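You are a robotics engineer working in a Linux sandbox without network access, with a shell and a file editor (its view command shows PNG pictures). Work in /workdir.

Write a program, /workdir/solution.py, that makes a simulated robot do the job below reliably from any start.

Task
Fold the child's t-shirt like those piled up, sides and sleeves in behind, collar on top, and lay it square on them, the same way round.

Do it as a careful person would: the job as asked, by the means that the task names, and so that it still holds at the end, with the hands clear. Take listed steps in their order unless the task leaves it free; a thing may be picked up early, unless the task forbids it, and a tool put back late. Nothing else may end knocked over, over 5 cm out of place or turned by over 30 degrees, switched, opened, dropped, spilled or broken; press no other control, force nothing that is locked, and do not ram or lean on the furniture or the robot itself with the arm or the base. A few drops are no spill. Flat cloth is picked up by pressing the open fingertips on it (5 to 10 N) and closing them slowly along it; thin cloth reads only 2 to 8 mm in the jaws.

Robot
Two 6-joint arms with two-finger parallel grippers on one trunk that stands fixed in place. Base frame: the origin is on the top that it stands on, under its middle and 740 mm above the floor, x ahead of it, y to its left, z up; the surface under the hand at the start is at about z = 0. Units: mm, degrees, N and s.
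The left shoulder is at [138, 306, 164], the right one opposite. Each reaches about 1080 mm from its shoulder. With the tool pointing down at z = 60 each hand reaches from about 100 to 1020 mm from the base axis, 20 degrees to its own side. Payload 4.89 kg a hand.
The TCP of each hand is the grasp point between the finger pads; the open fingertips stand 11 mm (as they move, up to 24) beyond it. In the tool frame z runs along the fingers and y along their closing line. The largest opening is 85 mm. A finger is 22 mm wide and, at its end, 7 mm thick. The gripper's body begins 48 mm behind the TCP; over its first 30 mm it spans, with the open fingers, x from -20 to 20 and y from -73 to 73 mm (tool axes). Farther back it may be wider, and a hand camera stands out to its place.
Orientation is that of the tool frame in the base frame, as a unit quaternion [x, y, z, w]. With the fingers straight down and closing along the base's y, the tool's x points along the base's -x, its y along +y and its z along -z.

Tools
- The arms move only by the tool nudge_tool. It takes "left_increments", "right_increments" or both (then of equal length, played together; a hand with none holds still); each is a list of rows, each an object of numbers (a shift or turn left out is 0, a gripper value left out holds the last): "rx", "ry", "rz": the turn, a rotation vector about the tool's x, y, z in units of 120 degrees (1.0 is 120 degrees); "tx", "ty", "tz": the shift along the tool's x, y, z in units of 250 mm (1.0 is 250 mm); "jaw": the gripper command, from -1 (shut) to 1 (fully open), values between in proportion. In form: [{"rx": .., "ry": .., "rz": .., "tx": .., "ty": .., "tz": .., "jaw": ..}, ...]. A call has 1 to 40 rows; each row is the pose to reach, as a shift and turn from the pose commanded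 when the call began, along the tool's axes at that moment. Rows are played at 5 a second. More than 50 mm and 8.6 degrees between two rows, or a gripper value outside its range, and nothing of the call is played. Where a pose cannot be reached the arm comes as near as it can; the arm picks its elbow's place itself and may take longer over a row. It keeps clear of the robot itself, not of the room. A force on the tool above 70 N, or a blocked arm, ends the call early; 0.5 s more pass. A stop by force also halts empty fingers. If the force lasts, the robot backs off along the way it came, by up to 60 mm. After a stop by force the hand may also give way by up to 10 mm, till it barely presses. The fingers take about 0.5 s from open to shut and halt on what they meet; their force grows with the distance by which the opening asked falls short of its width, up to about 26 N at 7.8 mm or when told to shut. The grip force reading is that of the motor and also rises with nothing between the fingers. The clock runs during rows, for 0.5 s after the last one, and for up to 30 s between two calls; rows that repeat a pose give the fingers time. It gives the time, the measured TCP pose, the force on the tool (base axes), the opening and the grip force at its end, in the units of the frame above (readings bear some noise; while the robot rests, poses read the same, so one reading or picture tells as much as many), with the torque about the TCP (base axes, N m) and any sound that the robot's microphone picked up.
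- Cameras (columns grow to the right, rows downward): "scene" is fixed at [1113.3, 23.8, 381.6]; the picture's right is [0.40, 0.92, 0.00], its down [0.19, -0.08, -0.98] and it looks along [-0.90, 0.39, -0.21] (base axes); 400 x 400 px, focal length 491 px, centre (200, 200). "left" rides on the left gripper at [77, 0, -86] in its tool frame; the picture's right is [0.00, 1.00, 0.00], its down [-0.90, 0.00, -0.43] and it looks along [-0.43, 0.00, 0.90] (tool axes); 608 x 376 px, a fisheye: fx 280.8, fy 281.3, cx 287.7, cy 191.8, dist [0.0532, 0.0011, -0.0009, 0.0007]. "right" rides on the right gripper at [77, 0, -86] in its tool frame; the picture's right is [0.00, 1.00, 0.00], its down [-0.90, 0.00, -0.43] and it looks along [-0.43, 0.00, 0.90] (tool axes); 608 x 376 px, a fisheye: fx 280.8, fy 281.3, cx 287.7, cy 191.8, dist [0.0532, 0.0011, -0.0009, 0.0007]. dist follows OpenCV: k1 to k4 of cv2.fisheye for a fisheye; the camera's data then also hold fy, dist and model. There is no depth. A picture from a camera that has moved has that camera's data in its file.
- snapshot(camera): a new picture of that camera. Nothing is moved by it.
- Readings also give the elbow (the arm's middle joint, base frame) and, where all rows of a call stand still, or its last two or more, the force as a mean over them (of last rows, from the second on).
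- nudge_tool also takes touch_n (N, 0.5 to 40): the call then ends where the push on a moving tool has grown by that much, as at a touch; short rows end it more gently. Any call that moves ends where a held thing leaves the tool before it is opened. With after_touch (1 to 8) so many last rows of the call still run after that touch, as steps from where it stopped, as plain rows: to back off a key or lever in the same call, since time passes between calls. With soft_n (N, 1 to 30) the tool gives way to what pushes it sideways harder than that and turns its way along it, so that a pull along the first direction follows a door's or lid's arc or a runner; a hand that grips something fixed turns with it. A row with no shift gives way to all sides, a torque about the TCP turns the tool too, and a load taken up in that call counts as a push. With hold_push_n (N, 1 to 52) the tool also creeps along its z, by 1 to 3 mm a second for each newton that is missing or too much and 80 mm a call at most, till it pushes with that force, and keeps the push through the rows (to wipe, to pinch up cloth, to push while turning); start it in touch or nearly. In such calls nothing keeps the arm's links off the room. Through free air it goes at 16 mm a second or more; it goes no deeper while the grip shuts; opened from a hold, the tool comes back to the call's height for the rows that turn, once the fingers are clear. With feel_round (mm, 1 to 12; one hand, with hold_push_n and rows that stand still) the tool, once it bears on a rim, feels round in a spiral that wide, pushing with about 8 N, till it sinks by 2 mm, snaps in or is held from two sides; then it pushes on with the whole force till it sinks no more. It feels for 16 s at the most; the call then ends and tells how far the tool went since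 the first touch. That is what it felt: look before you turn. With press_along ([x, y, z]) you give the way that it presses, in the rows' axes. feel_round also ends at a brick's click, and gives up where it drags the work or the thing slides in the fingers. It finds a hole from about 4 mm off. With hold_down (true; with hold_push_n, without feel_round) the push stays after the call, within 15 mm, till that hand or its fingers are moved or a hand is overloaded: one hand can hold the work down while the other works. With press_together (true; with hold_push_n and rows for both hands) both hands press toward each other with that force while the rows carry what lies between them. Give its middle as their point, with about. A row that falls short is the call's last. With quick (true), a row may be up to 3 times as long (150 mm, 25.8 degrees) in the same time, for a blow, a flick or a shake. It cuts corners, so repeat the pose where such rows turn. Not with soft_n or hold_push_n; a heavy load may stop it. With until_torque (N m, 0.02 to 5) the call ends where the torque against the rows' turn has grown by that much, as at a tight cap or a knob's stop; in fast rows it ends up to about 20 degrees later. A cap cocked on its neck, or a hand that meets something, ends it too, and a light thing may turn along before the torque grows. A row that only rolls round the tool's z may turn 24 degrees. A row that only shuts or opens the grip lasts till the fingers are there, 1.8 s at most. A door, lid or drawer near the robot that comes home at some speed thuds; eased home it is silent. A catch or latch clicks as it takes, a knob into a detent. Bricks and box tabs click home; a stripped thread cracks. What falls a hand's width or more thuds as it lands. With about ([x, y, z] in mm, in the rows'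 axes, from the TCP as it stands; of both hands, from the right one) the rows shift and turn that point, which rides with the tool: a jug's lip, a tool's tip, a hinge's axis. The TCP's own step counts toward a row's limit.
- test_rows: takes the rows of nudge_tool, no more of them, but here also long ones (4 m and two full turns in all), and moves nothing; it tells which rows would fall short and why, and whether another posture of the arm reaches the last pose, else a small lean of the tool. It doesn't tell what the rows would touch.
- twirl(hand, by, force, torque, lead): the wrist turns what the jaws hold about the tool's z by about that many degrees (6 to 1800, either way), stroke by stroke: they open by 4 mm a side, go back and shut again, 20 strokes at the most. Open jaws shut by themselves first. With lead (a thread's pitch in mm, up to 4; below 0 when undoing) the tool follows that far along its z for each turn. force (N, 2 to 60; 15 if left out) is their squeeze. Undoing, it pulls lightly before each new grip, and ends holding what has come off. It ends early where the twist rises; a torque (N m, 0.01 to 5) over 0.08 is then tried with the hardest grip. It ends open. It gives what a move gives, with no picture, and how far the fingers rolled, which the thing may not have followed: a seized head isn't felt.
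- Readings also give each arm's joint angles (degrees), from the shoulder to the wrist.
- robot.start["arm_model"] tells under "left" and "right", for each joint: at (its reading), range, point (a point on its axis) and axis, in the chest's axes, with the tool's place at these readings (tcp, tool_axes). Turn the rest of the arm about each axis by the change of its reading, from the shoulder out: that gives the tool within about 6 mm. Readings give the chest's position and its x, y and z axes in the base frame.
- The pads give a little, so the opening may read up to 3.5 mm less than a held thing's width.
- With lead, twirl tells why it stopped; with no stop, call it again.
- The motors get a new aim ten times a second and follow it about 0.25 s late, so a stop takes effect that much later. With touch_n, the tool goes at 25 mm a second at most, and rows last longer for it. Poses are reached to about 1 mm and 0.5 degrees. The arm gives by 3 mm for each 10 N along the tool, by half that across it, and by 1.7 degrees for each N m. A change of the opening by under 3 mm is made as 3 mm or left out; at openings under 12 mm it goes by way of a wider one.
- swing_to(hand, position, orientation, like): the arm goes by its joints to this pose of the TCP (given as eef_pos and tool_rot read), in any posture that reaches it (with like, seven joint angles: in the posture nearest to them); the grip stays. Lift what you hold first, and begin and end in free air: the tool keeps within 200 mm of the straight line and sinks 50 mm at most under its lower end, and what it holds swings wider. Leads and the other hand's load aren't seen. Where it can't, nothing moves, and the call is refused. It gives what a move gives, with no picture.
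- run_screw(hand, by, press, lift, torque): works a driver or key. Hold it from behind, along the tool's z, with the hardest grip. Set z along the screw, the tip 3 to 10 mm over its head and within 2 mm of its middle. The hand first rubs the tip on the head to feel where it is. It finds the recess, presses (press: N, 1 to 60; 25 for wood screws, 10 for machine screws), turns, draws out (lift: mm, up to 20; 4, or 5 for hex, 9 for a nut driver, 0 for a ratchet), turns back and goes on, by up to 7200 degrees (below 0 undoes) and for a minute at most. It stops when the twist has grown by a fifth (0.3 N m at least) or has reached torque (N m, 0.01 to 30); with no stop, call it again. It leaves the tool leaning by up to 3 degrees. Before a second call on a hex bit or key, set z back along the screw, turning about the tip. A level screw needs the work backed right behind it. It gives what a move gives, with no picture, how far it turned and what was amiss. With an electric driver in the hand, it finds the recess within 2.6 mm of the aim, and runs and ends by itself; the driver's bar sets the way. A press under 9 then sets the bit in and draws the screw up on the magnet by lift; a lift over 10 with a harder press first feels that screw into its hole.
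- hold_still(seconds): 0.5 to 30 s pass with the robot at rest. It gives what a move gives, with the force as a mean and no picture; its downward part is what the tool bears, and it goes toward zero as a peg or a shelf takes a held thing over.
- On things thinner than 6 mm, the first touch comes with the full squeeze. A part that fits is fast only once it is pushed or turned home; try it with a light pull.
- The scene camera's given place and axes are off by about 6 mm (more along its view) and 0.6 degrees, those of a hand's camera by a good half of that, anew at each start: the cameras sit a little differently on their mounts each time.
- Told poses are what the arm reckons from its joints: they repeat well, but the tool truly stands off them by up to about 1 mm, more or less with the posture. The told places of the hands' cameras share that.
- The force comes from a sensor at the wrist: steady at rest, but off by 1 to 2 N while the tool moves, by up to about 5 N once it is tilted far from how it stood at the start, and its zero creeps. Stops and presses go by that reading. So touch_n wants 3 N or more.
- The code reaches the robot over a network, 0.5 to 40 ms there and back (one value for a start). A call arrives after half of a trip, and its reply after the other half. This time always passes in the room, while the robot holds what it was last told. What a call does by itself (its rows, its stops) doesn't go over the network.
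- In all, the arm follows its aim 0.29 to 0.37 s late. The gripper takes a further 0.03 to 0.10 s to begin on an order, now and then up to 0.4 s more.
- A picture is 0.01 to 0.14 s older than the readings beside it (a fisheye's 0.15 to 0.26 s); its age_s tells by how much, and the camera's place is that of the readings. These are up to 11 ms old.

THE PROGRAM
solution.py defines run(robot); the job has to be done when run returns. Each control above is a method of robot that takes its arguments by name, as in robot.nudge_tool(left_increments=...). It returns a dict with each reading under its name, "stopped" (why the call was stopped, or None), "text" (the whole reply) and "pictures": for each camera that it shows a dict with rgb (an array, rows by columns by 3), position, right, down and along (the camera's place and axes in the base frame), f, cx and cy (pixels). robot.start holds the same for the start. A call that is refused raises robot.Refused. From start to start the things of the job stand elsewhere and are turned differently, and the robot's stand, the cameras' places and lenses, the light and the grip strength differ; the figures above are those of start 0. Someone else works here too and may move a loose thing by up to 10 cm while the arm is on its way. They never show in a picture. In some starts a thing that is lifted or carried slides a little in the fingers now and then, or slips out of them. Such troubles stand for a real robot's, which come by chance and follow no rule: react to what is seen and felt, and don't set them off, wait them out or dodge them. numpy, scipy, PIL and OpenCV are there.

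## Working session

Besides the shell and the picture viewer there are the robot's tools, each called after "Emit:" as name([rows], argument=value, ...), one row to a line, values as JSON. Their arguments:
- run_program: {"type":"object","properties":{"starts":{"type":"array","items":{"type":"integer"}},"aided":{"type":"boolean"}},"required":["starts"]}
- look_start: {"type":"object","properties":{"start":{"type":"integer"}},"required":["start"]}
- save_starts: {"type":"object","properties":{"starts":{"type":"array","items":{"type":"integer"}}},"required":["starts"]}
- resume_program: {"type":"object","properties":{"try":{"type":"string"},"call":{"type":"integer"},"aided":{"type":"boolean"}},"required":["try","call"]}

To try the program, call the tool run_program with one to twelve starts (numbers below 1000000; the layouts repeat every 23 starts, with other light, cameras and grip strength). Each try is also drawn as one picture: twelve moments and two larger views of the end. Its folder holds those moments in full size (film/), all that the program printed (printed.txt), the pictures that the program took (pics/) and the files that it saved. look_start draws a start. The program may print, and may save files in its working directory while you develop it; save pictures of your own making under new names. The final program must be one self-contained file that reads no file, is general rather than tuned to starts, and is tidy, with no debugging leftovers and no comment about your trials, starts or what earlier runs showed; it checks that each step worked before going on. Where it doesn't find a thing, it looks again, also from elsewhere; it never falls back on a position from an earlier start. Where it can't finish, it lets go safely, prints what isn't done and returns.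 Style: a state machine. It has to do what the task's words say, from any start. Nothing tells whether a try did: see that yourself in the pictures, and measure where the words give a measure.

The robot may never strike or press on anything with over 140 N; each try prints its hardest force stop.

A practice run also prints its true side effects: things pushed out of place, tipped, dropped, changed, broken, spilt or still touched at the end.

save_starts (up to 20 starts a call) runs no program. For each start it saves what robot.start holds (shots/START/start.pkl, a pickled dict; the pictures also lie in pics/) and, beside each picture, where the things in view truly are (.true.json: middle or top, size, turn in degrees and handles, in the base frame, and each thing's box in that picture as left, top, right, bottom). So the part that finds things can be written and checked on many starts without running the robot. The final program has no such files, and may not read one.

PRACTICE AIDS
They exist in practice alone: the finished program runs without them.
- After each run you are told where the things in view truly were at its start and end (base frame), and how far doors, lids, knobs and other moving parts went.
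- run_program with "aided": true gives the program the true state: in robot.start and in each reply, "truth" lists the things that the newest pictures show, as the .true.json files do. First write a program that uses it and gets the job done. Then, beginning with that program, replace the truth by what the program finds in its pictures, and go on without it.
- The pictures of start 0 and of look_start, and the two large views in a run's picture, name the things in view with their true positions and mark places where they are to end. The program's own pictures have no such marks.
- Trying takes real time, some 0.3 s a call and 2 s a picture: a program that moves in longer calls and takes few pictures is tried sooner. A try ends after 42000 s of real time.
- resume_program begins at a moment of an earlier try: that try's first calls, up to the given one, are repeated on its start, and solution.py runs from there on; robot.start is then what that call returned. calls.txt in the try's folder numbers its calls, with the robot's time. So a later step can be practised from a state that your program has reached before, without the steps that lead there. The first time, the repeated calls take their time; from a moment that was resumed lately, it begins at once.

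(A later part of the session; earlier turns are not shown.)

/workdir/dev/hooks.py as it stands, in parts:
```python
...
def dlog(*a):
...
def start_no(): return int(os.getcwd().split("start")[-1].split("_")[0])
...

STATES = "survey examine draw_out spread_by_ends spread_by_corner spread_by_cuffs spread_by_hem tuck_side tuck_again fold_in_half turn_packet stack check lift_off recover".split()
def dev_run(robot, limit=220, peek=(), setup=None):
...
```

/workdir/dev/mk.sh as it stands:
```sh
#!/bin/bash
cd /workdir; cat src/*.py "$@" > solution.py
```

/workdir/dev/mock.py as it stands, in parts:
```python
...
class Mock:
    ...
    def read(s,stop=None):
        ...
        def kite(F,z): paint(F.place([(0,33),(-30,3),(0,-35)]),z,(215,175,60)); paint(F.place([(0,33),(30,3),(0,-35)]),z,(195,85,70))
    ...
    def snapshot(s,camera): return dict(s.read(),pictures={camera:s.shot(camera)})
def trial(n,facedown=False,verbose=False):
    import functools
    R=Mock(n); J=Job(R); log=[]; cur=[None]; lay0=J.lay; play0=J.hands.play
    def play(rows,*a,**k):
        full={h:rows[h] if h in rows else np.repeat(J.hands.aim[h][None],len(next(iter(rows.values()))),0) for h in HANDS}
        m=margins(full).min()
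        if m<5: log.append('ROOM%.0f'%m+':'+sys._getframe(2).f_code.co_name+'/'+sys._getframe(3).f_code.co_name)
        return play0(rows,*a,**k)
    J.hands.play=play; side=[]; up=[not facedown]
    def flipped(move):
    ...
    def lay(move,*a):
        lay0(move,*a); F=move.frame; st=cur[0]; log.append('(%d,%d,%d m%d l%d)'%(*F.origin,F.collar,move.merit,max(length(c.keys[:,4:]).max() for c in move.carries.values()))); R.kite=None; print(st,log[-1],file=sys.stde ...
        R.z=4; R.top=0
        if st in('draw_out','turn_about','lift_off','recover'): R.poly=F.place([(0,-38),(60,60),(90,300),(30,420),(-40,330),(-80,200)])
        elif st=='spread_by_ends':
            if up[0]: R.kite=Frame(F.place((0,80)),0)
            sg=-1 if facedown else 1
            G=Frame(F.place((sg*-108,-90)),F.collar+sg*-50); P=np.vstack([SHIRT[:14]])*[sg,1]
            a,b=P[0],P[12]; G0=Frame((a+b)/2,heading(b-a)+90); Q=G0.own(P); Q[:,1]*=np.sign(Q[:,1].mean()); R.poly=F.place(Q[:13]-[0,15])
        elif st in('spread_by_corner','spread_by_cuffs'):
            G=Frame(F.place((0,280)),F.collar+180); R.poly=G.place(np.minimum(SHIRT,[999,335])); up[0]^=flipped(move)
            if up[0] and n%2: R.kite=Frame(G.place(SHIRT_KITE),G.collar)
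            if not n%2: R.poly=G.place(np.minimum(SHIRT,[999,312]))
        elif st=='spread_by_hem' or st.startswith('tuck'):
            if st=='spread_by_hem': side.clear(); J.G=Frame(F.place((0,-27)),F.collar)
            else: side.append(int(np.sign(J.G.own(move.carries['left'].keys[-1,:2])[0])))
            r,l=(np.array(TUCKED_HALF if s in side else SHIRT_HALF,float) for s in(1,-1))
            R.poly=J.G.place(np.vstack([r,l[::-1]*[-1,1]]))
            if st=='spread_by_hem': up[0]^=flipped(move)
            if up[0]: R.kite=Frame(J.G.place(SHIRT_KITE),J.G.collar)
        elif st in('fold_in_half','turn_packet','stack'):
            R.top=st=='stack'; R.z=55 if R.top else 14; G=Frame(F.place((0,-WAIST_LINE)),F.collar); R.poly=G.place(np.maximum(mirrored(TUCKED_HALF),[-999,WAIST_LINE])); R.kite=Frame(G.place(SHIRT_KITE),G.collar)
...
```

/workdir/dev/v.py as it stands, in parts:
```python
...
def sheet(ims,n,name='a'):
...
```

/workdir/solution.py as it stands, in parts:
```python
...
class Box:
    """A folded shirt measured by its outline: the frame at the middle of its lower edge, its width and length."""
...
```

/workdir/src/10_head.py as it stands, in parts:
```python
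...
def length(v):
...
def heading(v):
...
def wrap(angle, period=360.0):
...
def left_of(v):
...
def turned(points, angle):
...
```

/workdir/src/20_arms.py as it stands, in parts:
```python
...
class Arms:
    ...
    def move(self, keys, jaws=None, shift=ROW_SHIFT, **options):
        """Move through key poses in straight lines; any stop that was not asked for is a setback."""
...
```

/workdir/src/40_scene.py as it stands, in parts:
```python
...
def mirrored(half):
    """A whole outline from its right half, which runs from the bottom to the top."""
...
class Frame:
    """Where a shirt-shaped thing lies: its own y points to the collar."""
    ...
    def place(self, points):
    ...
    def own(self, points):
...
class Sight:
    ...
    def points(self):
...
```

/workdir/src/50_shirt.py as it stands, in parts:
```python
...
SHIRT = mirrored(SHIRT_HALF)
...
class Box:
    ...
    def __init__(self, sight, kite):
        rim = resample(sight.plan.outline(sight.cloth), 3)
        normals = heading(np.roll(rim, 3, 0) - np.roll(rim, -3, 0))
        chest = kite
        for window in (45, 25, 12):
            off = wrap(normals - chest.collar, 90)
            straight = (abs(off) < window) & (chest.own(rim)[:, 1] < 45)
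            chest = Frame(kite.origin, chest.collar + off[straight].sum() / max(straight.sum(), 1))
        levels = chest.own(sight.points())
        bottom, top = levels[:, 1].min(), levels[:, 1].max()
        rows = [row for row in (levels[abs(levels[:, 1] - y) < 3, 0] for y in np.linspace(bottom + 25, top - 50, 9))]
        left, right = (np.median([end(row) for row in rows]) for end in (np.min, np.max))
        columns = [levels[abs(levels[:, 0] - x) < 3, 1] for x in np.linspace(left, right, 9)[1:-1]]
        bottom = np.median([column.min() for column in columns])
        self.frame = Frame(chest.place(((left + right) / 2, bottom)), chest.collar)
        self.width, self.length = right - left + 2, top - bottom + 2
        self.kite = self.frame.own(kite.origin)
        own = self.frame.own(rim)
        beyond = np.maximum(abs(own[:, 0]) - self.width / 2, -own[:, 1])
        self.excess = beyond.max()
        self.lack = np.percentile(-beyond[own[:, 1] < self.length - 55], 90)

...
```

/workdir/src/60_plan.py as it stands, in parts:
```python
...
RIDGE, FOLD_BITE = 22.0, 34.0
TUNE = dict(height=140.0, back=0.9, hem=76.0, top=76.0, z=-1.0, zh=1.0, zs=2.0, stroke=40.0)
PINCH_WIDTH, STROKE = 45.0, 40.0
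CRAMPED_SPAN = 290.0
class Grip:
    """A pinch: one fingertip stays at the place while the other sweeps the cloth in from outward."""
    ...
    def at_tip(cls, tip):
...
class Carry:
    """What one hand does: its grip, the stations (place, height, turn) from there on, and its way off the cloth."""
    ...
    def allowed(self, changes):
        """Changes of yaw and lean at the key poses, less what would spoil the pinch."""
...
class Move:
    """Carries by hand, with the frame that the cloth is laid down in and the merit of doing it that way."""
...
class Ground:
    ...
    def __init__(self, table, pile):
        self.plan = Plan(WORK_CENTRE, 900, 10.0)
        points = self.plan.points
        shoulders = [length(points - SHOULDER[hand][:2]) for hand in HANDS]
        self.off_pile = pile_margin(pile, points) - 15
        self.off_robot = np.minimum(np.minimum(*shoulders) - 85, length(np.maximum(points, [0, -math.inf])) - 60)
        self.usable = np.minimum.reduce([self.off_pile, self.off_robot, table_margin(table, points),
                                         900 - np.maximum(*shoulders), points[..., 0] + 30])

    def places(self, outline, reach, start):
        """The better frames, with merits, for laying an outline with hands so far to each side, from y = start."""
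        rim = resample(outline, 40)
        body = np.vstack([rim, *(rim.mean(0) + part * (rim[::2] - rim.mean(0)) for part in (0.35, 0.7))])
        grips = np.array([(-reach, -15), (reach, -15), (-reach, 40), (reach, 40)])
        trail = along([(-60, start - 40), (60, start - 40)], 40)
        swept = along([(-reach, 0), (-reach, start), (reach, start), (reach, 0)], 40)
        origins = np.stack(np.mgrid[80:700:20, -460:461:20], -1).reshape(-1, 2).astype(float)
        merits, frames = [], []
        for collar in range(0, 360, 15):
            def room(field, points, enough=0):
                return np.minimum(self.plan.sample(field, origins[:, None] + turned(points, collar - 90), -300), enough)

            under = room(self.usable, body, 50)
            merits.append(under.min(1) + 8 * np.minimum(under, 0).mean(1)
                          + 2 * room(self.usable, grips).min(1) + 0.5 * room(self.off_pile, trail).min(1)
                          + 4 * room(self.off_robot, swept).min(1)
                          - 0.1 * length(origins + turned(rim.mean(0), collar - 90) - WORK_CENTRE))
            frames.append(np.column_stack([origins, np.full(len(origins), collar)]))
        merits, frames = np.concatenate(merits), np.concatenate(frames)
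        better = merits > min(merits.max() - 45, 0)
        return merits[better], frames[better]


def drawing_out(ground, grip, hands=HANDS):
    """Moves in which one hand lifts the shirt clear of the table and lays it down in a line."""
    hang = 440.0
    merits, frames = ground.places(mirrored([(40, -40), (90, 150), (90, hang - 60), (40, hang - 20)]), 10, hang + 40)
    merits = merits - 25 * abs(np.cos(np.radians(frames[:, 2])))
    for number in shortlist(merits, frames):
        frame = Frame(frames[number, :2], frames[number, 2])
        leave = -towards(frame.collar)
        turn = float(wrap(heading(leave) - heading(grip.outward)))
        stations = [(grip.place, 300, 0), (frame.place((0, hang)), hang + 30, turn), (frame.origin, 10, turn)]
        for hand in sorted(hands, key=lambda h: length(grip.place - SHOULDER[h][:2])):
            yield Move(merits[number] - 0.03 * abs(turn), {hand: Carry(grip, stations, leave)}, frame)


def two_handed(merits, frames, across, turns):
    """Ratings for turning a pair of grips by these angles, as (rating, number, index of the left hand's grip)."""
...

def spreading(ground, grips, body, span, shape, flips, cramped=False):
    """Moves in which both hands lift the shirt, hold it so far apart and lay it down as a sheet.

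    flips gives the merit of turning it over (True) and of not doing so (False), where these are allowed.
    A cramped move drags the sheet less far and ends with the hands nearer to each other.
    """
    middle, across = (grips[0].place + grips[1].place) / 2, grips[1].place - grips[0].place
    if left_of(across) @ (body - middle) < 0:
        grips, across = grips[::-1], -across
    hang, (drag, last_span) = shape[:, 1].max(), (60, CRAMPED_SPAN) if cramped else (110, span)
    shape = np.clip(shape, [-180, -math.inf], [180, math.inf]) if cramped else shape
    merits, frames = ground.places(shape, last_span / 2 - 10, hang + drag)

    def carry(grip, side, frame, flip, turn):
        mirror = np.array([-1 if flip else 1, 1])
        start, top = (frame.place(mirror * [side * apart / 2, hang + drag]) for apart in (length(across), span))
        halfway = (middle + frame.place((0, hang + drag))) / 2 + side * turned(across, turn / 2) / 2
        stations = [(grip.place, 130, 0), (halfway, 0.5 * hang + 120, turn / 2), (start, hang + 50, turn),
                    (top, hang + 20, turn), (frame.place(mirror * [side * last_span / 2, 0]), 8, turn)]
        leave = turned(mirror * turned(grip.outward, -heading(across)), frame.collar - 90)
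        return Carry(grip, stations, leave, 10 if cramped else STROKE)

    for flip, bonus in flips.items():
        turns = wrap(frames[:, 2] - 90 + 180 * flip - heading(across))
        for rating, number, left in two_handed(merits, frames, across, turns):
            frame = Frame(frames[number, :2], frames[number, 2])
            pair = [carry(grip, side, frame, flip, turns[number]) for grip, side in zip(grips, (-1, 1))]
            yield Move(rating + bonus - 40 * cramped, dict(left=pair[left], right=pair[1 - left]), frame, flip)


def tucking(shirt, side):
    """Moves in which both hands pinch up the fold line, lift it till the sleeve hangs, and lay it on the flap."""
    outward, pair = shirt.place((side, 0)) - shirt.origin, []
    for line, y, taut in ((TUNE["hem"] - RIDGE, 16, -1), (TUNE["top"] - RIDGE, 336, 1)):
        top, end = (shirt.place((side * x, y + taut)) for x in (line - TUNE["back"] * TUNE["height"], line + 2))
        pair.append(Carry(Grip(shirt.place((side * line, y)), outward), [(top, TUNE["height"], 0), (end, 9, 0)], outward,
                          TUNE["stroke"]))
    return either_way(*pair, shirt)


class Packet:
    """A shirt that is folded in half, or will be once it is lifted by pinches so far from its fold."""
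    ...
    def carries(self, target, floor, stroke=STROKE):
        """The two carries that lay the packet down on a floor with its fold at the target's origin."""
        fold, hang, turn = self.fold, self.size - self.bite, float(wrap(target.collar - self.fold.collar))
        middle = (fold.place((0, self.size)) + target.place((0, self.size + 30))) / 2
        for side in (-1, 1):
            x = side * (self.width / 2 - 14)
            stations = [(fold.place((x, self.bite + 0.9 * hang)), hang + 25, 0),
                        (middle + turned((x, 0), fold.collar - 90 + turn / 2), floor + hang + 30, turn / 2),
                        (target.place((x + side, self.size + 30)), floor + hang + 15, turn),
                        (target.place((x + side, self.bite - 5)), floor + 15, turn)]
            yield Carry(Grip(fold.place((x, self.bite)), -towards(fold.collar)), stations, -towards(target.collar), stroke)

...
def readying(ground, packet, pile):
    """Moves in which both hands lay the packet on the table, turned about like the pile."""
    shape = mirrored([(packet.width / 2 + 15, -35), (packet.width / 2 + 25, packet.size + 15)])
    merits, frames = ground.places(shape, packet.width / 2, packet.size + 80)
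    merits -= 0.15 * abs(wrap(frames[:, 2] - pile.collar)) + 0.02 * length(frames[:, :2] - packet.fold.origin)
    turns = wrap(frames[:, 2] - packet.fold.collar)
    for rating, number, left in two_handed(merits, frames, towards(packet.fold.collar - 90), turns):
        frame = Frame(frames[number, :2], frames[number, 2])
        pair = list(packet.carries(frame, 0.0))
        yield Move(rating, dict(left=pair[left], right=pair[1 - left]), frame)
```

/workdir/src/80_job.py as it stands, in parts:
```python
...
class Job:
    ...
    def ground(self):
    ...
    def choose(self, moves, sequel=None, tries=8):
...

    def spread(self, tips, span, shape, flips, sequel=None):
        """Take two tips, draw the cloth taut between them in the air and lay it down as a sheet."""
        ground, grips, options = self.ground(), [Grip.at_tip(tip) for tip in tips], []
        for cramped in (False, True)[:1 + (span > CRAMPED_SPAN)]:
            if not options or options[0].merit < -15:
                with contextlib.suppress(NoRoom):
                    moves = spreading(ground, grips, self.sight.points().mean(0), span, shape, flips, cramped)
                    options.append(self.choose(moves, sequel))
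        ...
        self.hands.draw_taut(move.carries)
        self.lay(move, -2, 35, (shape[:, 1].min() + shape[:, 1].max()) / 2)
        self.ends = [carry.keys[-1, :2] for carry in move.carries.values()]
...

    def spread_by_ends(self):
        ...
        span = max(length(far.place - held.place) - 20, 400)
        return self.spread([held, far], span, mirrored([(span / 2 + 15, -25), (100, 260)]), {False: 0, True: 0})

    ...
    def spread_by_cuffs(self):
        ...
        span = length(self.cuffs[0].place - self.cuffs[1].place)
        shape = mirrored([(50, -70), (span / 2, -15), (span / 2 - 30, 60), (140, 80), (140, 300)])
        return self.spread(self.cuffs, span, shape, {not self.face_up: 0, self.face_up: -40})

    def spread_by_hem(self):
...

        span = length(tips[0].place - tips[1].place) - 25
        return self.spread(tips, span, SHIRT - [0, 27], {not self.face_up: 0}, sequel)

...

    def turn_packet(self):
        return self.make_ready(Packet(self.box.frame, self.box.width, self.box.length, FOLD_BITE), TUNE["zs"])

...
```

View /workdir/view/a.png

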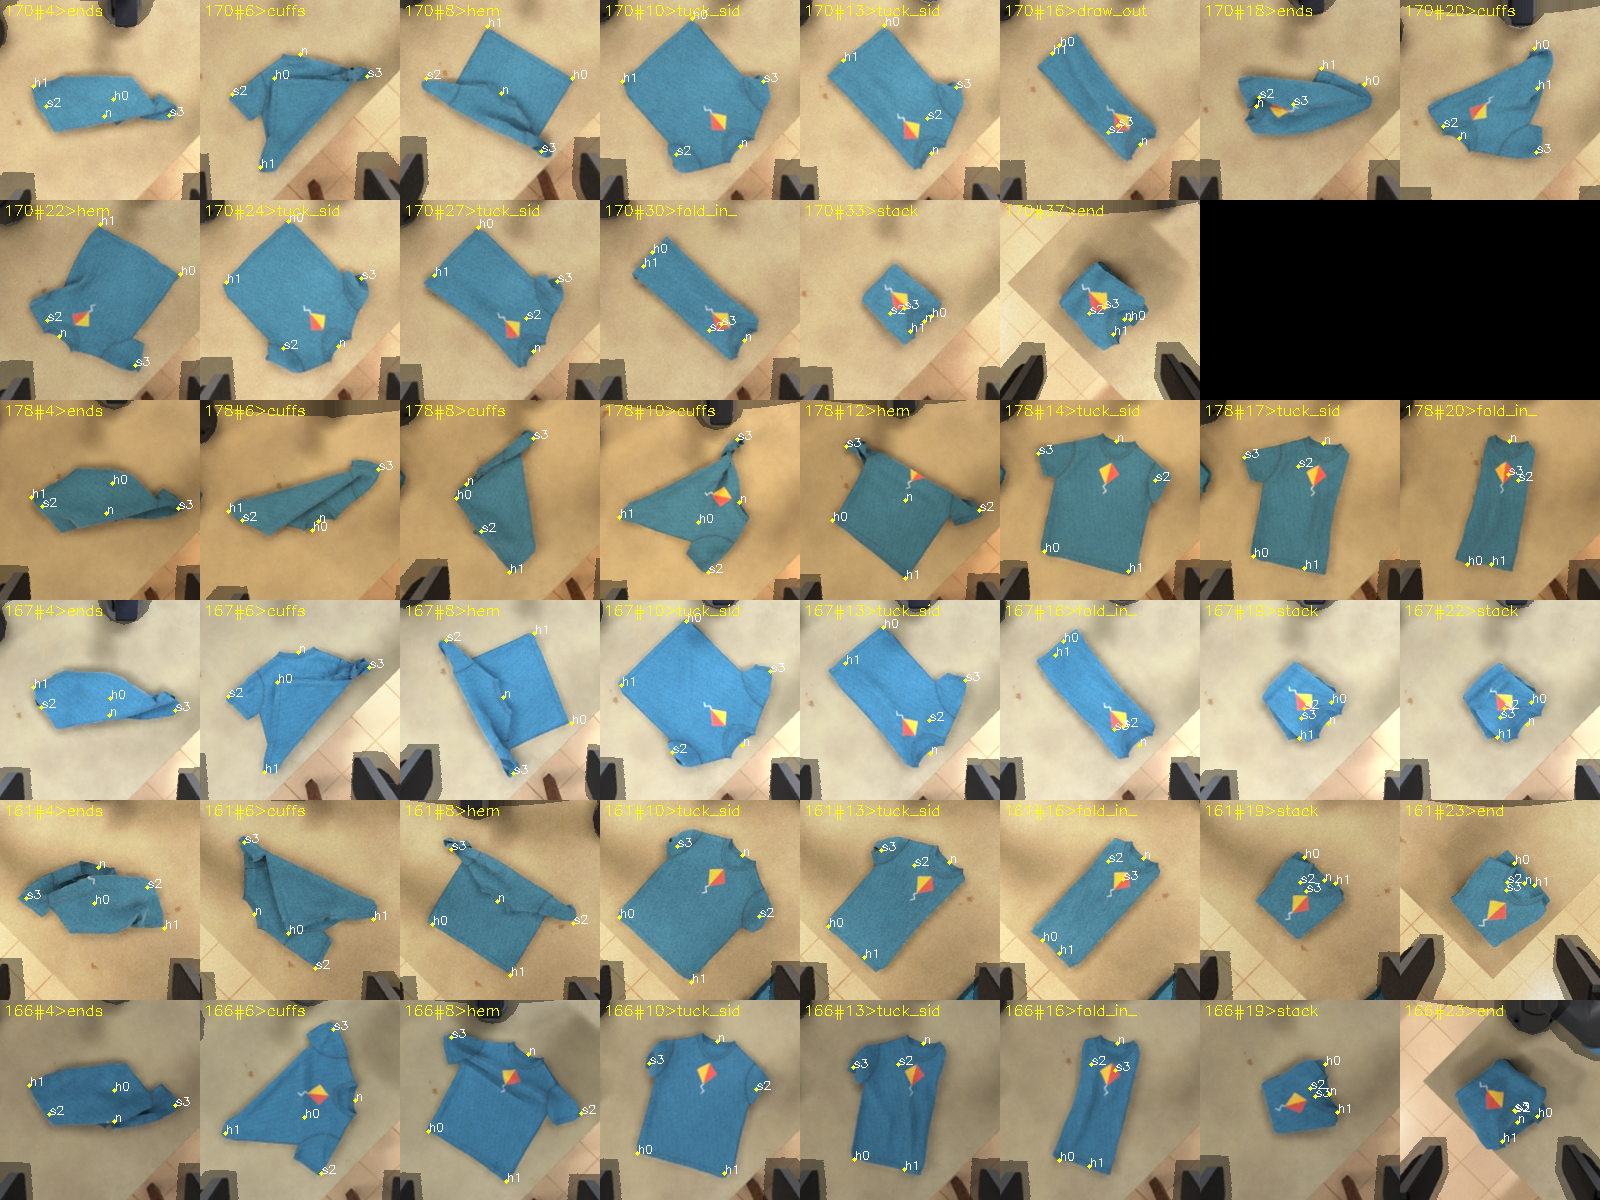

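```bash
cd /workdir; cp -r src dev/src_016; python - <<'EOF'
p='src/60_plan.py'; s=open(p).read()
s=s.replace("hem=76.0, top=76.0, z=-1.0, zh=1.0, zs=2.0, stroke=40.0)","hem=80.0, top=80.0, z=-1.0, zh=1.0, zs=2.0, stroke=40.0, ih=36.0, ip=36.0)")
s=s.replace('''                                         900 - np.maximum(*shoulders), points[..., 0] + 30])

    def places(self, outline, reach, start):
        """The better frames, with merits, for laying an outline with hands so far to each side, from y = start."""''','''                                         900 - np.maximum(*shoulders), points[..., 0] + 30])
        self.handy = np.minimum(self.usable - 45, np.minimum(*shoulders) - 250)

    def places(self, outline, reach, start, corners):
        """The better frames, with merits, for laying an outline down so that some corners can be taken next.

        The hands are so far to each side and come from y = start.
        """''')
s=s.replace('''+ 4 * room(self.off_robot, swept).min(1)
''','''+ 4 * room(self.off_robot, swept).min(1) + room(self.handy, corners).sum(1)
''')
s=s.replace('''    merits, frames = ground.places(mirrored([(40, -40), (90, 150), (90, hang - 60), (40, hang - 20)]), 10, hang + 40)''','''    shape = mirrored([(30, -40), (80, 130), (80, 300), (40, 400)])
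    merits, frames = ground.places(shape, 10, hang + 40, [(0, 0), (-25, 365), (25, 365)])''')
s=s.replace("def spreading(ground, grips, body, span, shape, flips, cramped=False):","def spreading(ground, grips, body, span, shape, corners, flips, cramped):")
s=s.replace("ground.places(shape, last_span / 2 - 10, hang + drag)","ground.places(shape, last_span / 2 - 10, hang + drag, corners)")
s=s.replace("ground.places(shape, packet.width / 2, packet.size + 80)","ground.places(shape, packet.width / 2, packet.size + 80, mirrored([(45, FOLD_BITE)]))")
s=s.replace("x = side * (self.width / 2 - 14)",'x = side * (self.width / 2 - TUNE["ih" if self.bite == RIDGE else "ip"])')
open(p,'w').write(s)
p='src/80_job.py'; s=open(p).read()
s=s.replace("def spread(self, tips, span, shape, flips, sequel=None):","def spread(self, tips, span, shape, corner, flips, sequel=None):")
s=s.replace("""        ground, grips, options = self.ground(), [Grip.at_tip(tip) for tip in tips], []
""","""        ground, grips, body = self.ground(), [Grip.at_tip(tip) for tip in tips], self.sight.points().mean(0)
        options = []
""")
s=s.replace("moves = spreading(ground, grips, self.sight.points().mean(0), span, shape, flips, cramped)","moves = spreading(ground, grips, body, span, shape, mirrored([corner]), flips, cramped)")
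s=s.replace("""        return self.spread([held, far], span, mirrored([(span / 2 + 15, -25), (100, 260)]), {False: 0, True: 0})""","""        shape = mirrored([(span / 2 + 15, -25), (100, 260)])
        return self.spread([held, far], span, shape, (70, 235), {False: 0, True: 0})""")
s=s.replace("span, shape, {not self.face_up: 0, self.face_up: -40})","span, shape, (115, 265), {not self.face_up: 0, self.face_up: -40})")
s=s.replace("SHIRT - [0, 27], {not self.face_up: 0}, sequel)","SHIRT - [0, 27], (60, 310), {not self.face_up: 0}, sequel)")
s=s.replace("Packet(self.box.frame, self.box.width, self.box.length, FOLD_BITE)","self.packet()")
s=s.replace('''    def turn_packet(self):''','''    def packet(self):
        return Packet(self.box.frame, self.box.base, self.box.length, FOLD_BITE)

    def turn_packet(self):''')
open(p,'w').write(s)
p='src/50_shirt.py'; s=open(p).read()
s=s.replace("self.width, self.length = right - left + 2, top - bottom + 2","self.width, self.base, self.length = right - left + 2, np.ptp(rows[0]) + 2, top - bottom + 2")
open(p,'w').write(s)
EOF
cd dev; sed -i "s/def trial(n,facedown=False,verbose=False):/def trial(n,facedown=False,verbose=False):\n    TUNE.update(eval(os.environ.get('TUNE','{}')))/" mock.py
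export OMP_NUM_THREADS=1; (timeout 570 python mock.py 11 13 > m1.txt 2>&1; TUNE="dict(ih=46,ip=46)" timeout 200 python mock.py 0 >> m1.txt 2>&1) &  (timeout 570 python mock.py 6 17 18 0 > m2.txt 2>&1); wait; cat m1.txt m2.txt
```

```text
spread_by_corner: the arms have no room for the move
spread_by_corner: the arms have no room for the move
spread_by_corner: the arms have no room for the move
spread_by_corner: the arms have no room for the move
not done: the shirt is not folded and on the pile
11 t=217 survey draw_out (120,60,-60 m-7 l7) ends (120,-280,45 m-68 l24) 16s corner cuffs recover draw_out (120,60,-60 m-4 l4) ends (120,-280,45 m-68 l24) 16s corner cuffs recover draw_out (120,60,-60 m-4 l4) ends (120,-280,45 m-68 l24) 16s corner cuffs recover draw_out (120,60,-60 m-4 l4) ends (120,-280,45 m-68 l24) 16s corner cuffs recover draw_out (120,60,-60 m-4 l4) ends (120,-280,45 m-68 l24) 19s
stack: the arms have no room for the move
turn_packet: the arms have no room for the move
not done: the shirt is not folded and on the pile
13 t=221 survey draw_out (120,80,-60 m1 l1) ends (120,-100,-30 m-39 l30) 7s corner cuffs (340,-260,135 m-110 l28) 13s 13s hem (120,-60,-45 m-82 l23) 50s tuck (101,-40,-45 m-14 l19) tuck (101,-40,-45 m-7 l8) fold_in_half ROOM4:lay/lay (140,-200,45 m-159 l21) 30s stack recover turn_packet recover draw_out (120,80,-60 m2 l1) ends (120,-100,-30 m-39 l30) 7s corner cuffs (340,-260,135 m-110 l28) 16s 16s hem
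done: the shirt lies folded on the pile
0 t=163 survey draw_out (360,-160,90 m46 l0) ends (300,80,-45 m46 l0) corner cuffs (220,-80,30 m40 l0) hem (520,120,-165 m33 l0) tuck (546,127,-164 m0 l0) tuck (546,126,-165 m0 l0) fold_in_half (440,-60,135 m18 l12) stack (775,216,131 m-13 l22) check
stack: the arms have no room for the move
stack: the arms have no room for the move
stack: the arms have no room for the move
not done: the shirt is not folded and on the pile
6 t=267 survey draw_out (320,140,-90 m41 l0) ends (280,-120,45 m40 l0) corner cuffs (420,-180,120 m30 l23) hem (240,-200,45 m26 l11) tuck (220,-218,45 m-1 l1) tuck (220,-218,44 m0 l0) fold_in_half (300,-80,45 m-108 l5) 36s stack recover turn_packet (300,-80,45 m-107 l6) 33s stack recover turn_packet (300,-80,45 m-107 l6) 38s stack recover draw_out (320,140,-90 m40 l0) ends (280,-120,45 m40 l0) corner cuffs (420,-180,120 m30 l23) hem
done: the shirt lies folded on the pile
17 t=166 survey draw_out (360,180,-90 m47 l0) ends (300,-80,45 m45 l0) corner cuffs (460,-120,165 m39 l0) hem (160,0,-15 m34 l5) tuck (134,7,-15 m0 l0) tuck (134,7,-15 m0 l0) fold_in_half (280,-20,15 m-11 l6) 24s stack ROOM-1:lay/lay (199,-555,36 m-52 l53) check
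done: the shirt lies folded on the pile
18 t=169 survey draw_out (340,160,-90 m44 l0) ends (280,-80,45 m42 l1) corner cuffs (440,-160,120 m36 l10) hem (140,-20,-15 m32 l3) tuck (113,-12,-14 m0 l0) tuck (114,-12,-15 m0 l0) fold_in_half (280,-40,30 m-5 l6) 19s stack (221,-560,46 m-33 l46) check
done: the shirt lies folded on the pile
0 t=163 survey draw_out (360,-160,90 m46 l0) ends (300,80,-45 m46 l0) corner cuffs (220,-80,30 m40 l0) hem (520,120,-165 m37 l0) tuck (546,127,-164 m0 l0) tuck (546,126,-165 m0 l0) fold_in_half (440,-60,135 m27 l6) 12s stack (775,216,131 m-10 l22) check
```

```bash
cd /workdir/dev; cat > t23.py <<'EOF'
from v import *
import re,ast
rows={}
for r in sorted(glob.glob('/workdir/runs/01[46]_start*')):
    st=None; mv=None
    for l in open(r+'/dev.txt'):
        if l.startswith('== '):
            cur=l.split()[1]
            if cur!='examine': st=cur; mv=None
        m=re.match(r'move \S+ *(flip)? *\[ *(\S+) +(\S+?) *\] (\S+)',l)
        if m: mv=Frame((float(m[2]),float(m[3])),float(m[4]))
        if 'snap#' in l and cur=='examine' and mv and '([[' in l:
            t=ast.literal_eval(l[l.index('(['):]); P=[mv.own(p[:2]).round().astype(int).tolist() for p in t[0]+[t[1]]]
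            rows.setdefault(st,[]).append((r[-3:],P)); mv=None
for st in('draw_out','spread_by_ends','spread_by_cuffs'):
    print(st)
    for n,P in rows[st][-22:]: print(n,*['%s(%4d,%4d)'%(a,*p) for a,p in zip(('h0','h1','s2','s3','n'),P)])
EOF
python t23.py
```

```text
draw_out
155 h0(  21, 170) h1(  65, 408) s2(  -3, 374) s3(   1, -11) n( -53, 200)
155 h0( -45,  98) h1(  72, 193) s2(   8, 257) s3(  11,  97) n( -14, 145)
156 h0(  60, 173) h1(  48, 400) s2(   0, 377) s3(   4, -11) n( -29, 173)
156 h0( -12, 201) h1(  66,  96) s2(  26,  92) s3( -73, 259) n(  64, 120)
160 h0(  72, 155) h1(  17, 390) s2(   2, 354) s3(   5, -28) n(  -1, 173)
161 h0(  12, 189) h1(  83, 390) s2( -34, 342) s3(  -2, -11) n( -94, 198)
162 h0(  14, 178) h1(  63, 398) s2( -41, 339) s3(  -9, -10) n( -88, 197)
163 h0(  -9, 156) h1( 105, 347) s2(  -6, 362) s3( -10, -13) n( -42, 167)
164 h0(  -2, 183) h1( 103, 370) s2( -29, 352) s3(  -3, -10) n( -69, 169)
165 h0(   6, 177) h1(  88, 380) s2( -22, 347) s3(  -6,  -9) n( -76, 186)
166 h0(  35, 165) h1(  48, 412) s2( -35, 354) s3( -10, -11) n( -56, 166)
167 h0(  28, 179) h1(  61, 402) s2(   2, 379) s3(  -6,  -9) n( -22, 182)
170 h0(  36, 174) h1(  74, 405) s2(  16, 369) s3( -10,  12) n( -14, 201)
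170 h0(  42, -11) h1(  87, 112) s2(   3, 294) s3( -16, 195) n( -23, 302)
172 h0(  73, 260) h1(  24, 294) s2(   6, 160) s3( -42, 151) n(  -2, -54)
172 h0( -35, 220) h1(  28, 416) s2(  17, 332) s3(   8, -18) n(  62, 193)
174 h0(  20, 182) h1(  62, 410) s2( -14, 364) s3(  -5, -10) n( -57, 186)
174 h0(  19, 193) h1(  31, 411) s2( -25, 360) s3(   4, -21) n( -54, 175)
174 h0( -96, 175) h1( -17, -29) s2(  79, 184) s3( -86, 319) n(  50, 328)
174 h0(-108, 188) h1( -16, -13) s2(  36, 192) s3( -64, 347) n(  77, 340)
178 h0(  67, 165) h1(  27, 399) s2(   2, 368) s3(  -5, -26) n( -19, 182)
179 h0(  29, 195) h1(  75, 412) s2(  -6, 361) s3(  -2, -10) n( -69, 178)
spread_by_ends
147 h0( 131, 234) h1(-151, 213) s2(-213,   7) s3( 217,   6) n(   2,  90)
149 h0(  13, 134) h1( 212,  -3) s2(  98, 266) s3(-226,  -7) n(-119, 192)
155 h0(   1, 105) h1( 190, -31) s2(  95, 251) s3(-239,  -2) n(-133, 194)
155 h0( 179, 120) h1(  43, 223) s2(-112, -32) s3( 171, 115) n(  62,  86)
156 h0(   4, 118) h1( 206, -16) s2(  91, 265) s3(-230, -13) n(-130, 186)
156 h0( -10, 166) h1( 181, 143) s2( 149, 106) s3(-131, -21) n(  52, 122)
160 h0(  12, 102) h1( 224, -10) s2( 196,   9) s3(-218,   0) n(  -7,  89)
160 h0(  30, 113) h1( 231,  -8) s2( 209,  14) s3(-211,   0) n(   1,  93)
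161 h0( -30, 171) h1(-223,  12) s2(-148, 222) s3( 213,   9) n(  83, 175)
162 h0( -14, 165) h1(-218,   2) s2(-121, 226) s3( 223,   1) n( 104, 159)
163 h0( -39, 144) h1(-252, -22) s2(-151, 227) s3( 193, -32) n(  72, 164)
164 h0( -20, 172) h1(-218,  12) s2(-126, 239) s3( 216,   6) n(  96, 165)
165 h0( -50, 149) h1(-258, -15) s2(-156, 217) s3( 183, -26) n(  66, 149)
166 h0(  21, 117) h1( 216, -11) s2( 103, 268) s3(-219,  -3) n(-117, 189)
167 h0(  12, 149) h1(-199,  -8) s2(-117, 220) s3( 231,  -8) n( 115, 168)
170 h0(  10, 168) h1(-202,  14) s2(-110, 221) s3( 204, -18) n( 112, 162)
170 h0(-182, -36) h1(-130,  68) s2( 158,  26) s3( -36, 229) n( 137,  79)
172 h0( 160,   2) h1(  95, 165) s2( -94, 150) s3(-106, 161) n(-220, -23)
172 h0(  30, 208) h1( 164, -11) s2( 117, 261) s3(-149, -13) n(-110, 185)
174 h0(  38, 106) h1( 244, -18) s2( 111, 260) s3(-204, -21) n(-101, 180)
178 h0(  36, 119) h1( 256,   2) s2( 225,  38) s3(-194,  -2) n(  12,  98)
179 h0(  17, 115) h1( 209, -18) s2( 111, 258) s3(-231,  -8) n(-112, 194)
spread_by_cuffs
160 h0(  35, 110) h1( 229, -11) s2(  90, 245) s3(-174, -76) n( -66, 127)
160 h0( 156, 216) h1(-116, 253) s2(-201, -24) s3( 235,  12) n(  14,  56)
160 h0( 103,  75) h1( 242, -39) s2( 150, 260) s3(-177, -22) n( -66, 187)
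160 h0( 126, 258) h1(-145, 270) s2(-216, -17) s3( 223, -13) n(  -1, -73)
161 h0( 135, 218) h1(-134, 232) s2(-216,   9) s3( 197,   1) n(   6,  64)
162 h0( 123, 213) h1(-164, 233) s2(-252,   9) s3( 178,  -7) n( -32,  54)
163 h0( 147, 244) h1(-139, 221) s2(-206,   9) s3( 229,  17) n(  10,  87)
164 h0( 143, 208) h1(-143, 241) s2(-251,   6) s3( 178, -10) n( -29,  57)
165 h0( 156, 215) h1(-132, 244) s2(-237,   4) s3( 199, -32) n( -12,  61)
166 h0( 139, 251) h1(-130, 263) s2(-220, -16) s3( 217, -19) n(  -1, -85)
167 h0( 179, 202) h1(-100, 241) s2(-210,   9) s3( 221, -13) n(  14,  70)
170 h0( 186, 217) h1(-103, 224) s2(-182,   3) s3( 214, -12) n(  29,  77)
170 h0( 147, 288) h1(-128, 296) s2(-122, -23) s3( 165,  -8) n( -67, -43)
172 h0( 233, 159) h1( 257,  11) s2(  -5, 112) s3( -74, 218) n(-129, -13)
172 h0(-164, 216) h1( 100, 232) s2( 178,  -6) s3(-241,  -6) n( -36,  76)
172 h0(-142, 266) h1( 151, 262) s2( 182,  17) s3(-174,   3) n(  10, 132)
174 h0(  76, 242) h1( 179,  11) s2( -30, 220) s3(-188,  89) n(-168,  35)
174 h0( 158,  15) h1(  83, 224) s2(  49,   2) s3(-114, 106) n(-181, -14)
178 h0( 139, -23) h1( 182, 238) s2( 157,  96) s3(-141,  12) n(  91, -30)
178 h0(  13, 114) h1( 203, -13) s2(  60, 254) s3(-206, -36) n(-119, 124)
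178 h0( 151, 219) h1(-116, 259) s2(-203, -21) s3( 224,  10) n(  -2,  61)
179 h0( 136, 255) h1(-137, 265) s2(-217, -16) s3( 221, -12) n(   3, -91)
```

```bash
cd /workdir; python - <<'EOF'
p='src/60_plan.py'; s=open(p).read()
a=s.index('def spreading('); b=s.index('def tucking(')
s=s[:a]+'''def spreading(ground, grips, body, span, shape, corners, flips, cramped):
    """Moves in which both hands lift the shirt, hold it so far apart and lay it down as a sheet.

    shape and corners are the outline and the next grips to expect, with the first grip toward -x.
    flips gives the merit of turning it over (True) and of not doing so (False), where these are allowed.
    A cramped move drags the sheet less far and ends with the hands nearer to each other.
    """
    middle, across = (grips[0].place + grips[1].place) / 2, grips[1].place - grips[0].place
    if left_of(across) @ (body - middle) < 0:
        grips, across, shape, corners = grips[::-1], -across, shape * [-1, 1], corners * [-1, 1]
    hang, (drag, last_span) = shape[:, 1].max() + 20, (60, CRAMPED_SPAN) if cramped else (110, span)
    shape = np.clip(shape, [-180, -math.inf], [180, math.inf]) if cramped else shape

    def carry(grip, side, frame, mirror, turn):
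        start, top = (frame.place(mirror * [side * apart / 2, hang + drag]) for apart in (length(across), span))
        halfway = (middle + frame.place((0, hang + drag))) / 2 + side * turned(across, turn / 2) / 2
        stations = [(grip.place, 130, 0), (halfway, 0.5 * hang + 120, turn / 2), (start, hang + 50, turn),
                    (top, hang + 20, turn), (frame.place(mirror * [side * last_span / 2, 0]), 8, turn)]
        leave = turned(mirror * turned(grip.outward, -heading(across)), frame.collar - 90)
        return Carry(grip, stations, leave, 10 if cramped else STROKE)

    for flip, bonus in flips.items():
        mirror = np.array([-1 if flip else 1, 1])
        merits, frames = ground.places(shape * mirror, last_span / 2 - 10, hang + drag, corners * mirror)
        turns = wrap(frames[:, 2] - 90 + 180 * flip - heading(across))
        for rating, number, left in two_handed(merits, frames, across, turns):
            frame = Frame(frames[number, :2], frames[number, 2])
            pair = [carry(grip, side, frame, mirror, turns[number]) for grip, side in zip(grips, (-1, 1))]
            yield Move(rating + bonus - 40 * cramped, dict(left=pair[left], right=pair[1 - left]), frame, flip)


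'''+s[b:]
s=s.replace('''    hang, (drag, last_span) = shape[:, 1].max() + 20, (60''','''    (drag, last_span) = (60''').replace("    (drag, last_span) = (60, CRAMPED_SPAN) if cramped else (110, span)","    drag, last_span = (60, CRAMPED_SPAN) if cramped else (110, span)")
s=s.replace("def spreading(ground, grips, body, span, shape, corners, flips, cramped):","def spreading(ground, grips, body, drape, flips, cramped):")
s=s.replace('''    shape and corners are the outline and the next grips to expect, with the first grip toward -x.
''','')
s=s.replace('''    middle, across = (grips[0].place + grips[1].place) / 2, grips[1].place - grips[0].place
    if left_of''','''    span, hang, shape, corners = drape.span, drape.hang, np.array(drape.shape), np.array(drape.corners)
    middle, across = (grips[0].place + grips[1].place) / 2, grips[1].place - grips[0].place
    if left_of''')
s=s.replace('''def spreading(''','''# How the shirt behaves when held by two tips: how far apart the hands are, how far it hangs below them,
# and, with the first tip toward -x, the outline that it comes to lie in and the corners to be taken next.
Drape = collections.namedtuple("Drape", "span hang shape corners")


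def spreading(''')
s=s.replace("[(0, 0), (-25, 365), (25, 365)]","[(0, 0), (-20, 365), (50, 365)]")
open(p,'w').write(s)
p='src/80_job.py'; s=open(p).read()
s=s.replace("def spread(self, tips, span, shape, corner, flips, sequel=None):","def spread(self, tips, drape, flips, sequel=None):")
s=s.replace("(span > CRAMPED_SPAN)","(drape.span > CRAMPED_SPAN)")
s=s.replace("""                    moves = spreading(ground, grips, body, span, shape, mirrored([corner]), flips, cramped)
                    options.append(self.choose(moves, sequel))""","""                    options.append(self.choose(spreading(ground, grips, body, drape, flips, cramped), sequel))""")
s=s.replace("self.lay(move, -2, 35, (shape[:, 1].min() + shape[:, 1].max()) / 2)","self.lay(move, -2, 35, 0.45 * drape.hang)")
s=s.replace("""        shape = mirrored([(span / 2 + 15, -25), (100, 260)])
        return self.spread([held, far], span, shape, (70, 235), {False: 0, True: 0})""","""        shape = [(-span / 2 - 10, -20), (span / 2 + 10, -20), (150, 220), (90, 265), (-120, 190)]
        return self.spread([held, far], Drape(span, 260, shape, [(10 - span / 2, 10), (105, 220)]), {False: 0, True: 0})""")
s=s.replace("""        shape = mirrored([(50, -70), (span / 2, -15), (span / 2 - 30, 60), (140, 80), (140, 300)])
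        return self.spread(self.cuffs, span, shape, (115, 265), {not self.face_up: 0, self.face_up: -40})""","""        shape = mirrored([(50, -60), (span / 2 + 10, -15), (span / 2 - 30, 50), (140, 70), (145, 265)])
        drape = Drape(span, 300, shape, mirrored([(120, 225)]))
        return self.spread(self.cuffs, drape, {not self.face_up: 0, self.face_up: -40})""")
s=s.replace("""        span = length(tips[0].place - tips[1].place) - 25
        return self.spread(tips, span, SHIRT - [0, 27], (60, 310), {not self.face_up: 0}, sequel)""","""        drape = Drape(length(tips[0].place - tips[1].place) - 25, 353, SHIRT - [0, 27], mirrored([(60, 310)]))
        return self.spread(tips, drape, {not self.face_up: 0}, sequel)""")
open(p,'w').write(s)
p='dev/mock.py'; s=open(p).read()
a=s.index("        if st in('draw_out','turn_about'"); b=s.index("        elif st=='spread_by_hem' or")
s=s[:a]+'''        if st in('draw_out','turn_about','lift_off','recover'): R.poly=F.place([(-5,-12),(30,25),(40,90),(75,170),(80,300),(60,402),(-20,365),(-65,300),(-70,180),(-30,90),(-40,20)]); J.held=F.origin
        elif st=='spread_by_ends':
            c=min(move.carries.values(),key=lambda c:length(c.grip.place-J.held)); sg=-np.sign(F.own(c.keys[-1,:2])[0])*1.0
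            R.poly=F.place(np.array([(-222,-10),(-120,20),(0,5),(215,-12),(100,110),(90,170),(150,205),(105,262),(0,235),(-115,190),(-150,110),(-215,60)])*[sg,1]); up[0]=(sg>0)!=facedown
            if up[0]: R.kite=Frame(F.place((sg*-40,125)),F.collar+sg*45)
        elif st in('spread_by_corner','spread_by_cuffs'):
            R.poly=F.place(mirrored([(1,-10),(215,-15),(200,45),(140,55),(140,245)])); up[0]^=flipped(move)
'''+s[b:]
open(p,'w').write(s)
EOF
cd dev; export OMP_NUM_THREADS=1; export TUNE="dict(ih=30,ip=20)"; (timeout 570 python mock.py 11 0 > m1.txt 2>&1) &  (timeout 570 python mock.py 13 6 > m2.txt 2>&1); wait; cat m1.txt m2.txt
```

```text
done: the shirt lies folded on the pile
11 t=176 survey draw_out (120,60,-60 m-14 l7) ends (80,-20,-30 m-46 l18) 7s cuffs (320,-280,135 m-141 l47) 16s hem (120,-60,-45 m-97 l22) 16s tuck (101,-39,-45 m-14 l19) tuck (101,-40,-45 m-7 l8) fold_in_half (160,-100,-60 m-28 l11) stack (430,-52,115 m-15 l18) check
done: the shirt lies folded on the pile
0 t=156 survey draw_out (360,-160,90 m46 l0) ends (280,-40,15 m47 l0) corner cuffs (260,80,-30 m45 l0) hem (500,-60,135 m41 l1) tuck (518,-79,134 m0 l0) tuck (519,-79,134 m0 l0) fold_in_half (440,-60,135 m32 l3) 8s stack (775,216,131 m-10 l16) check
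done: the shirt lies folded on the pile
13 t=175 survey draw_out (120,80,-60 m1 l1) ends (100,-40,-30 m-25 l24) 7s cuffs ROOM4:follow/lay (160,-280,75 m-86 l29) 15s hem (120,-60,-45 m-86 l23) 21s tuck (101,-39,-45 m-14 l19) tuck (101,-40,-45 m-7 l8) fold_in_half (140,-100,-30 m-36 l11) 21s stack (492,-15,135 m-30 l24) check
done: the shirt lies folded on the pile
6 t=170 survey draw_out (320,140,-90 m41 l0) ends (260,-40,15 m40 l4) cuffs (460,-220,120 m26 l10) hem ROOM2:draw_taut/spread (240,-200,45 m31 l4) 8s tuck (220,-218,45 m-1 l1) tuck (220,-218,44 m0 l0) fold_in_half (300,-80,45 m-4 l2) 6s stack ROOM-5:lay/lay (318,-700,41 m-51 l55) check ROOM3:look/check
```

```bash
cd /workdir; cat > dev/b3.py <<'EOF'

def run(robot):
    n = start_no()
    i = {184: 26, 185: 36, 186: 46, 187: 26, 188: 36, 191: 46, 192: 26, 194: 36, 198: 46, 200: 36}.get(n)
    TUNE.update(ih=i or 30, ip=i or 20)
    def is_neat(s): return 135 < s.width < 220 and 175 < s.length < 225 and abs(s.kite[0]) < 22 and s.excess < 25 and s.lack < 25
    Box.is_neat = is_neat
    Box.is_square_on = lambda s, pile: dlog("ON PILE", pile.own(s.frame.place((0, s.length / 2))).round(), round(wrap(s.frame.collar - pile.collar), 1)) or True
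    dev_run(robot, 250, ("fold_in_half", "stack"))
EOF
dev/mk.sh dev/hooks.py dev/b3.py; python -c "import ast;ast.parse(open('solution.py').read())"
```

```text
(no output)
```

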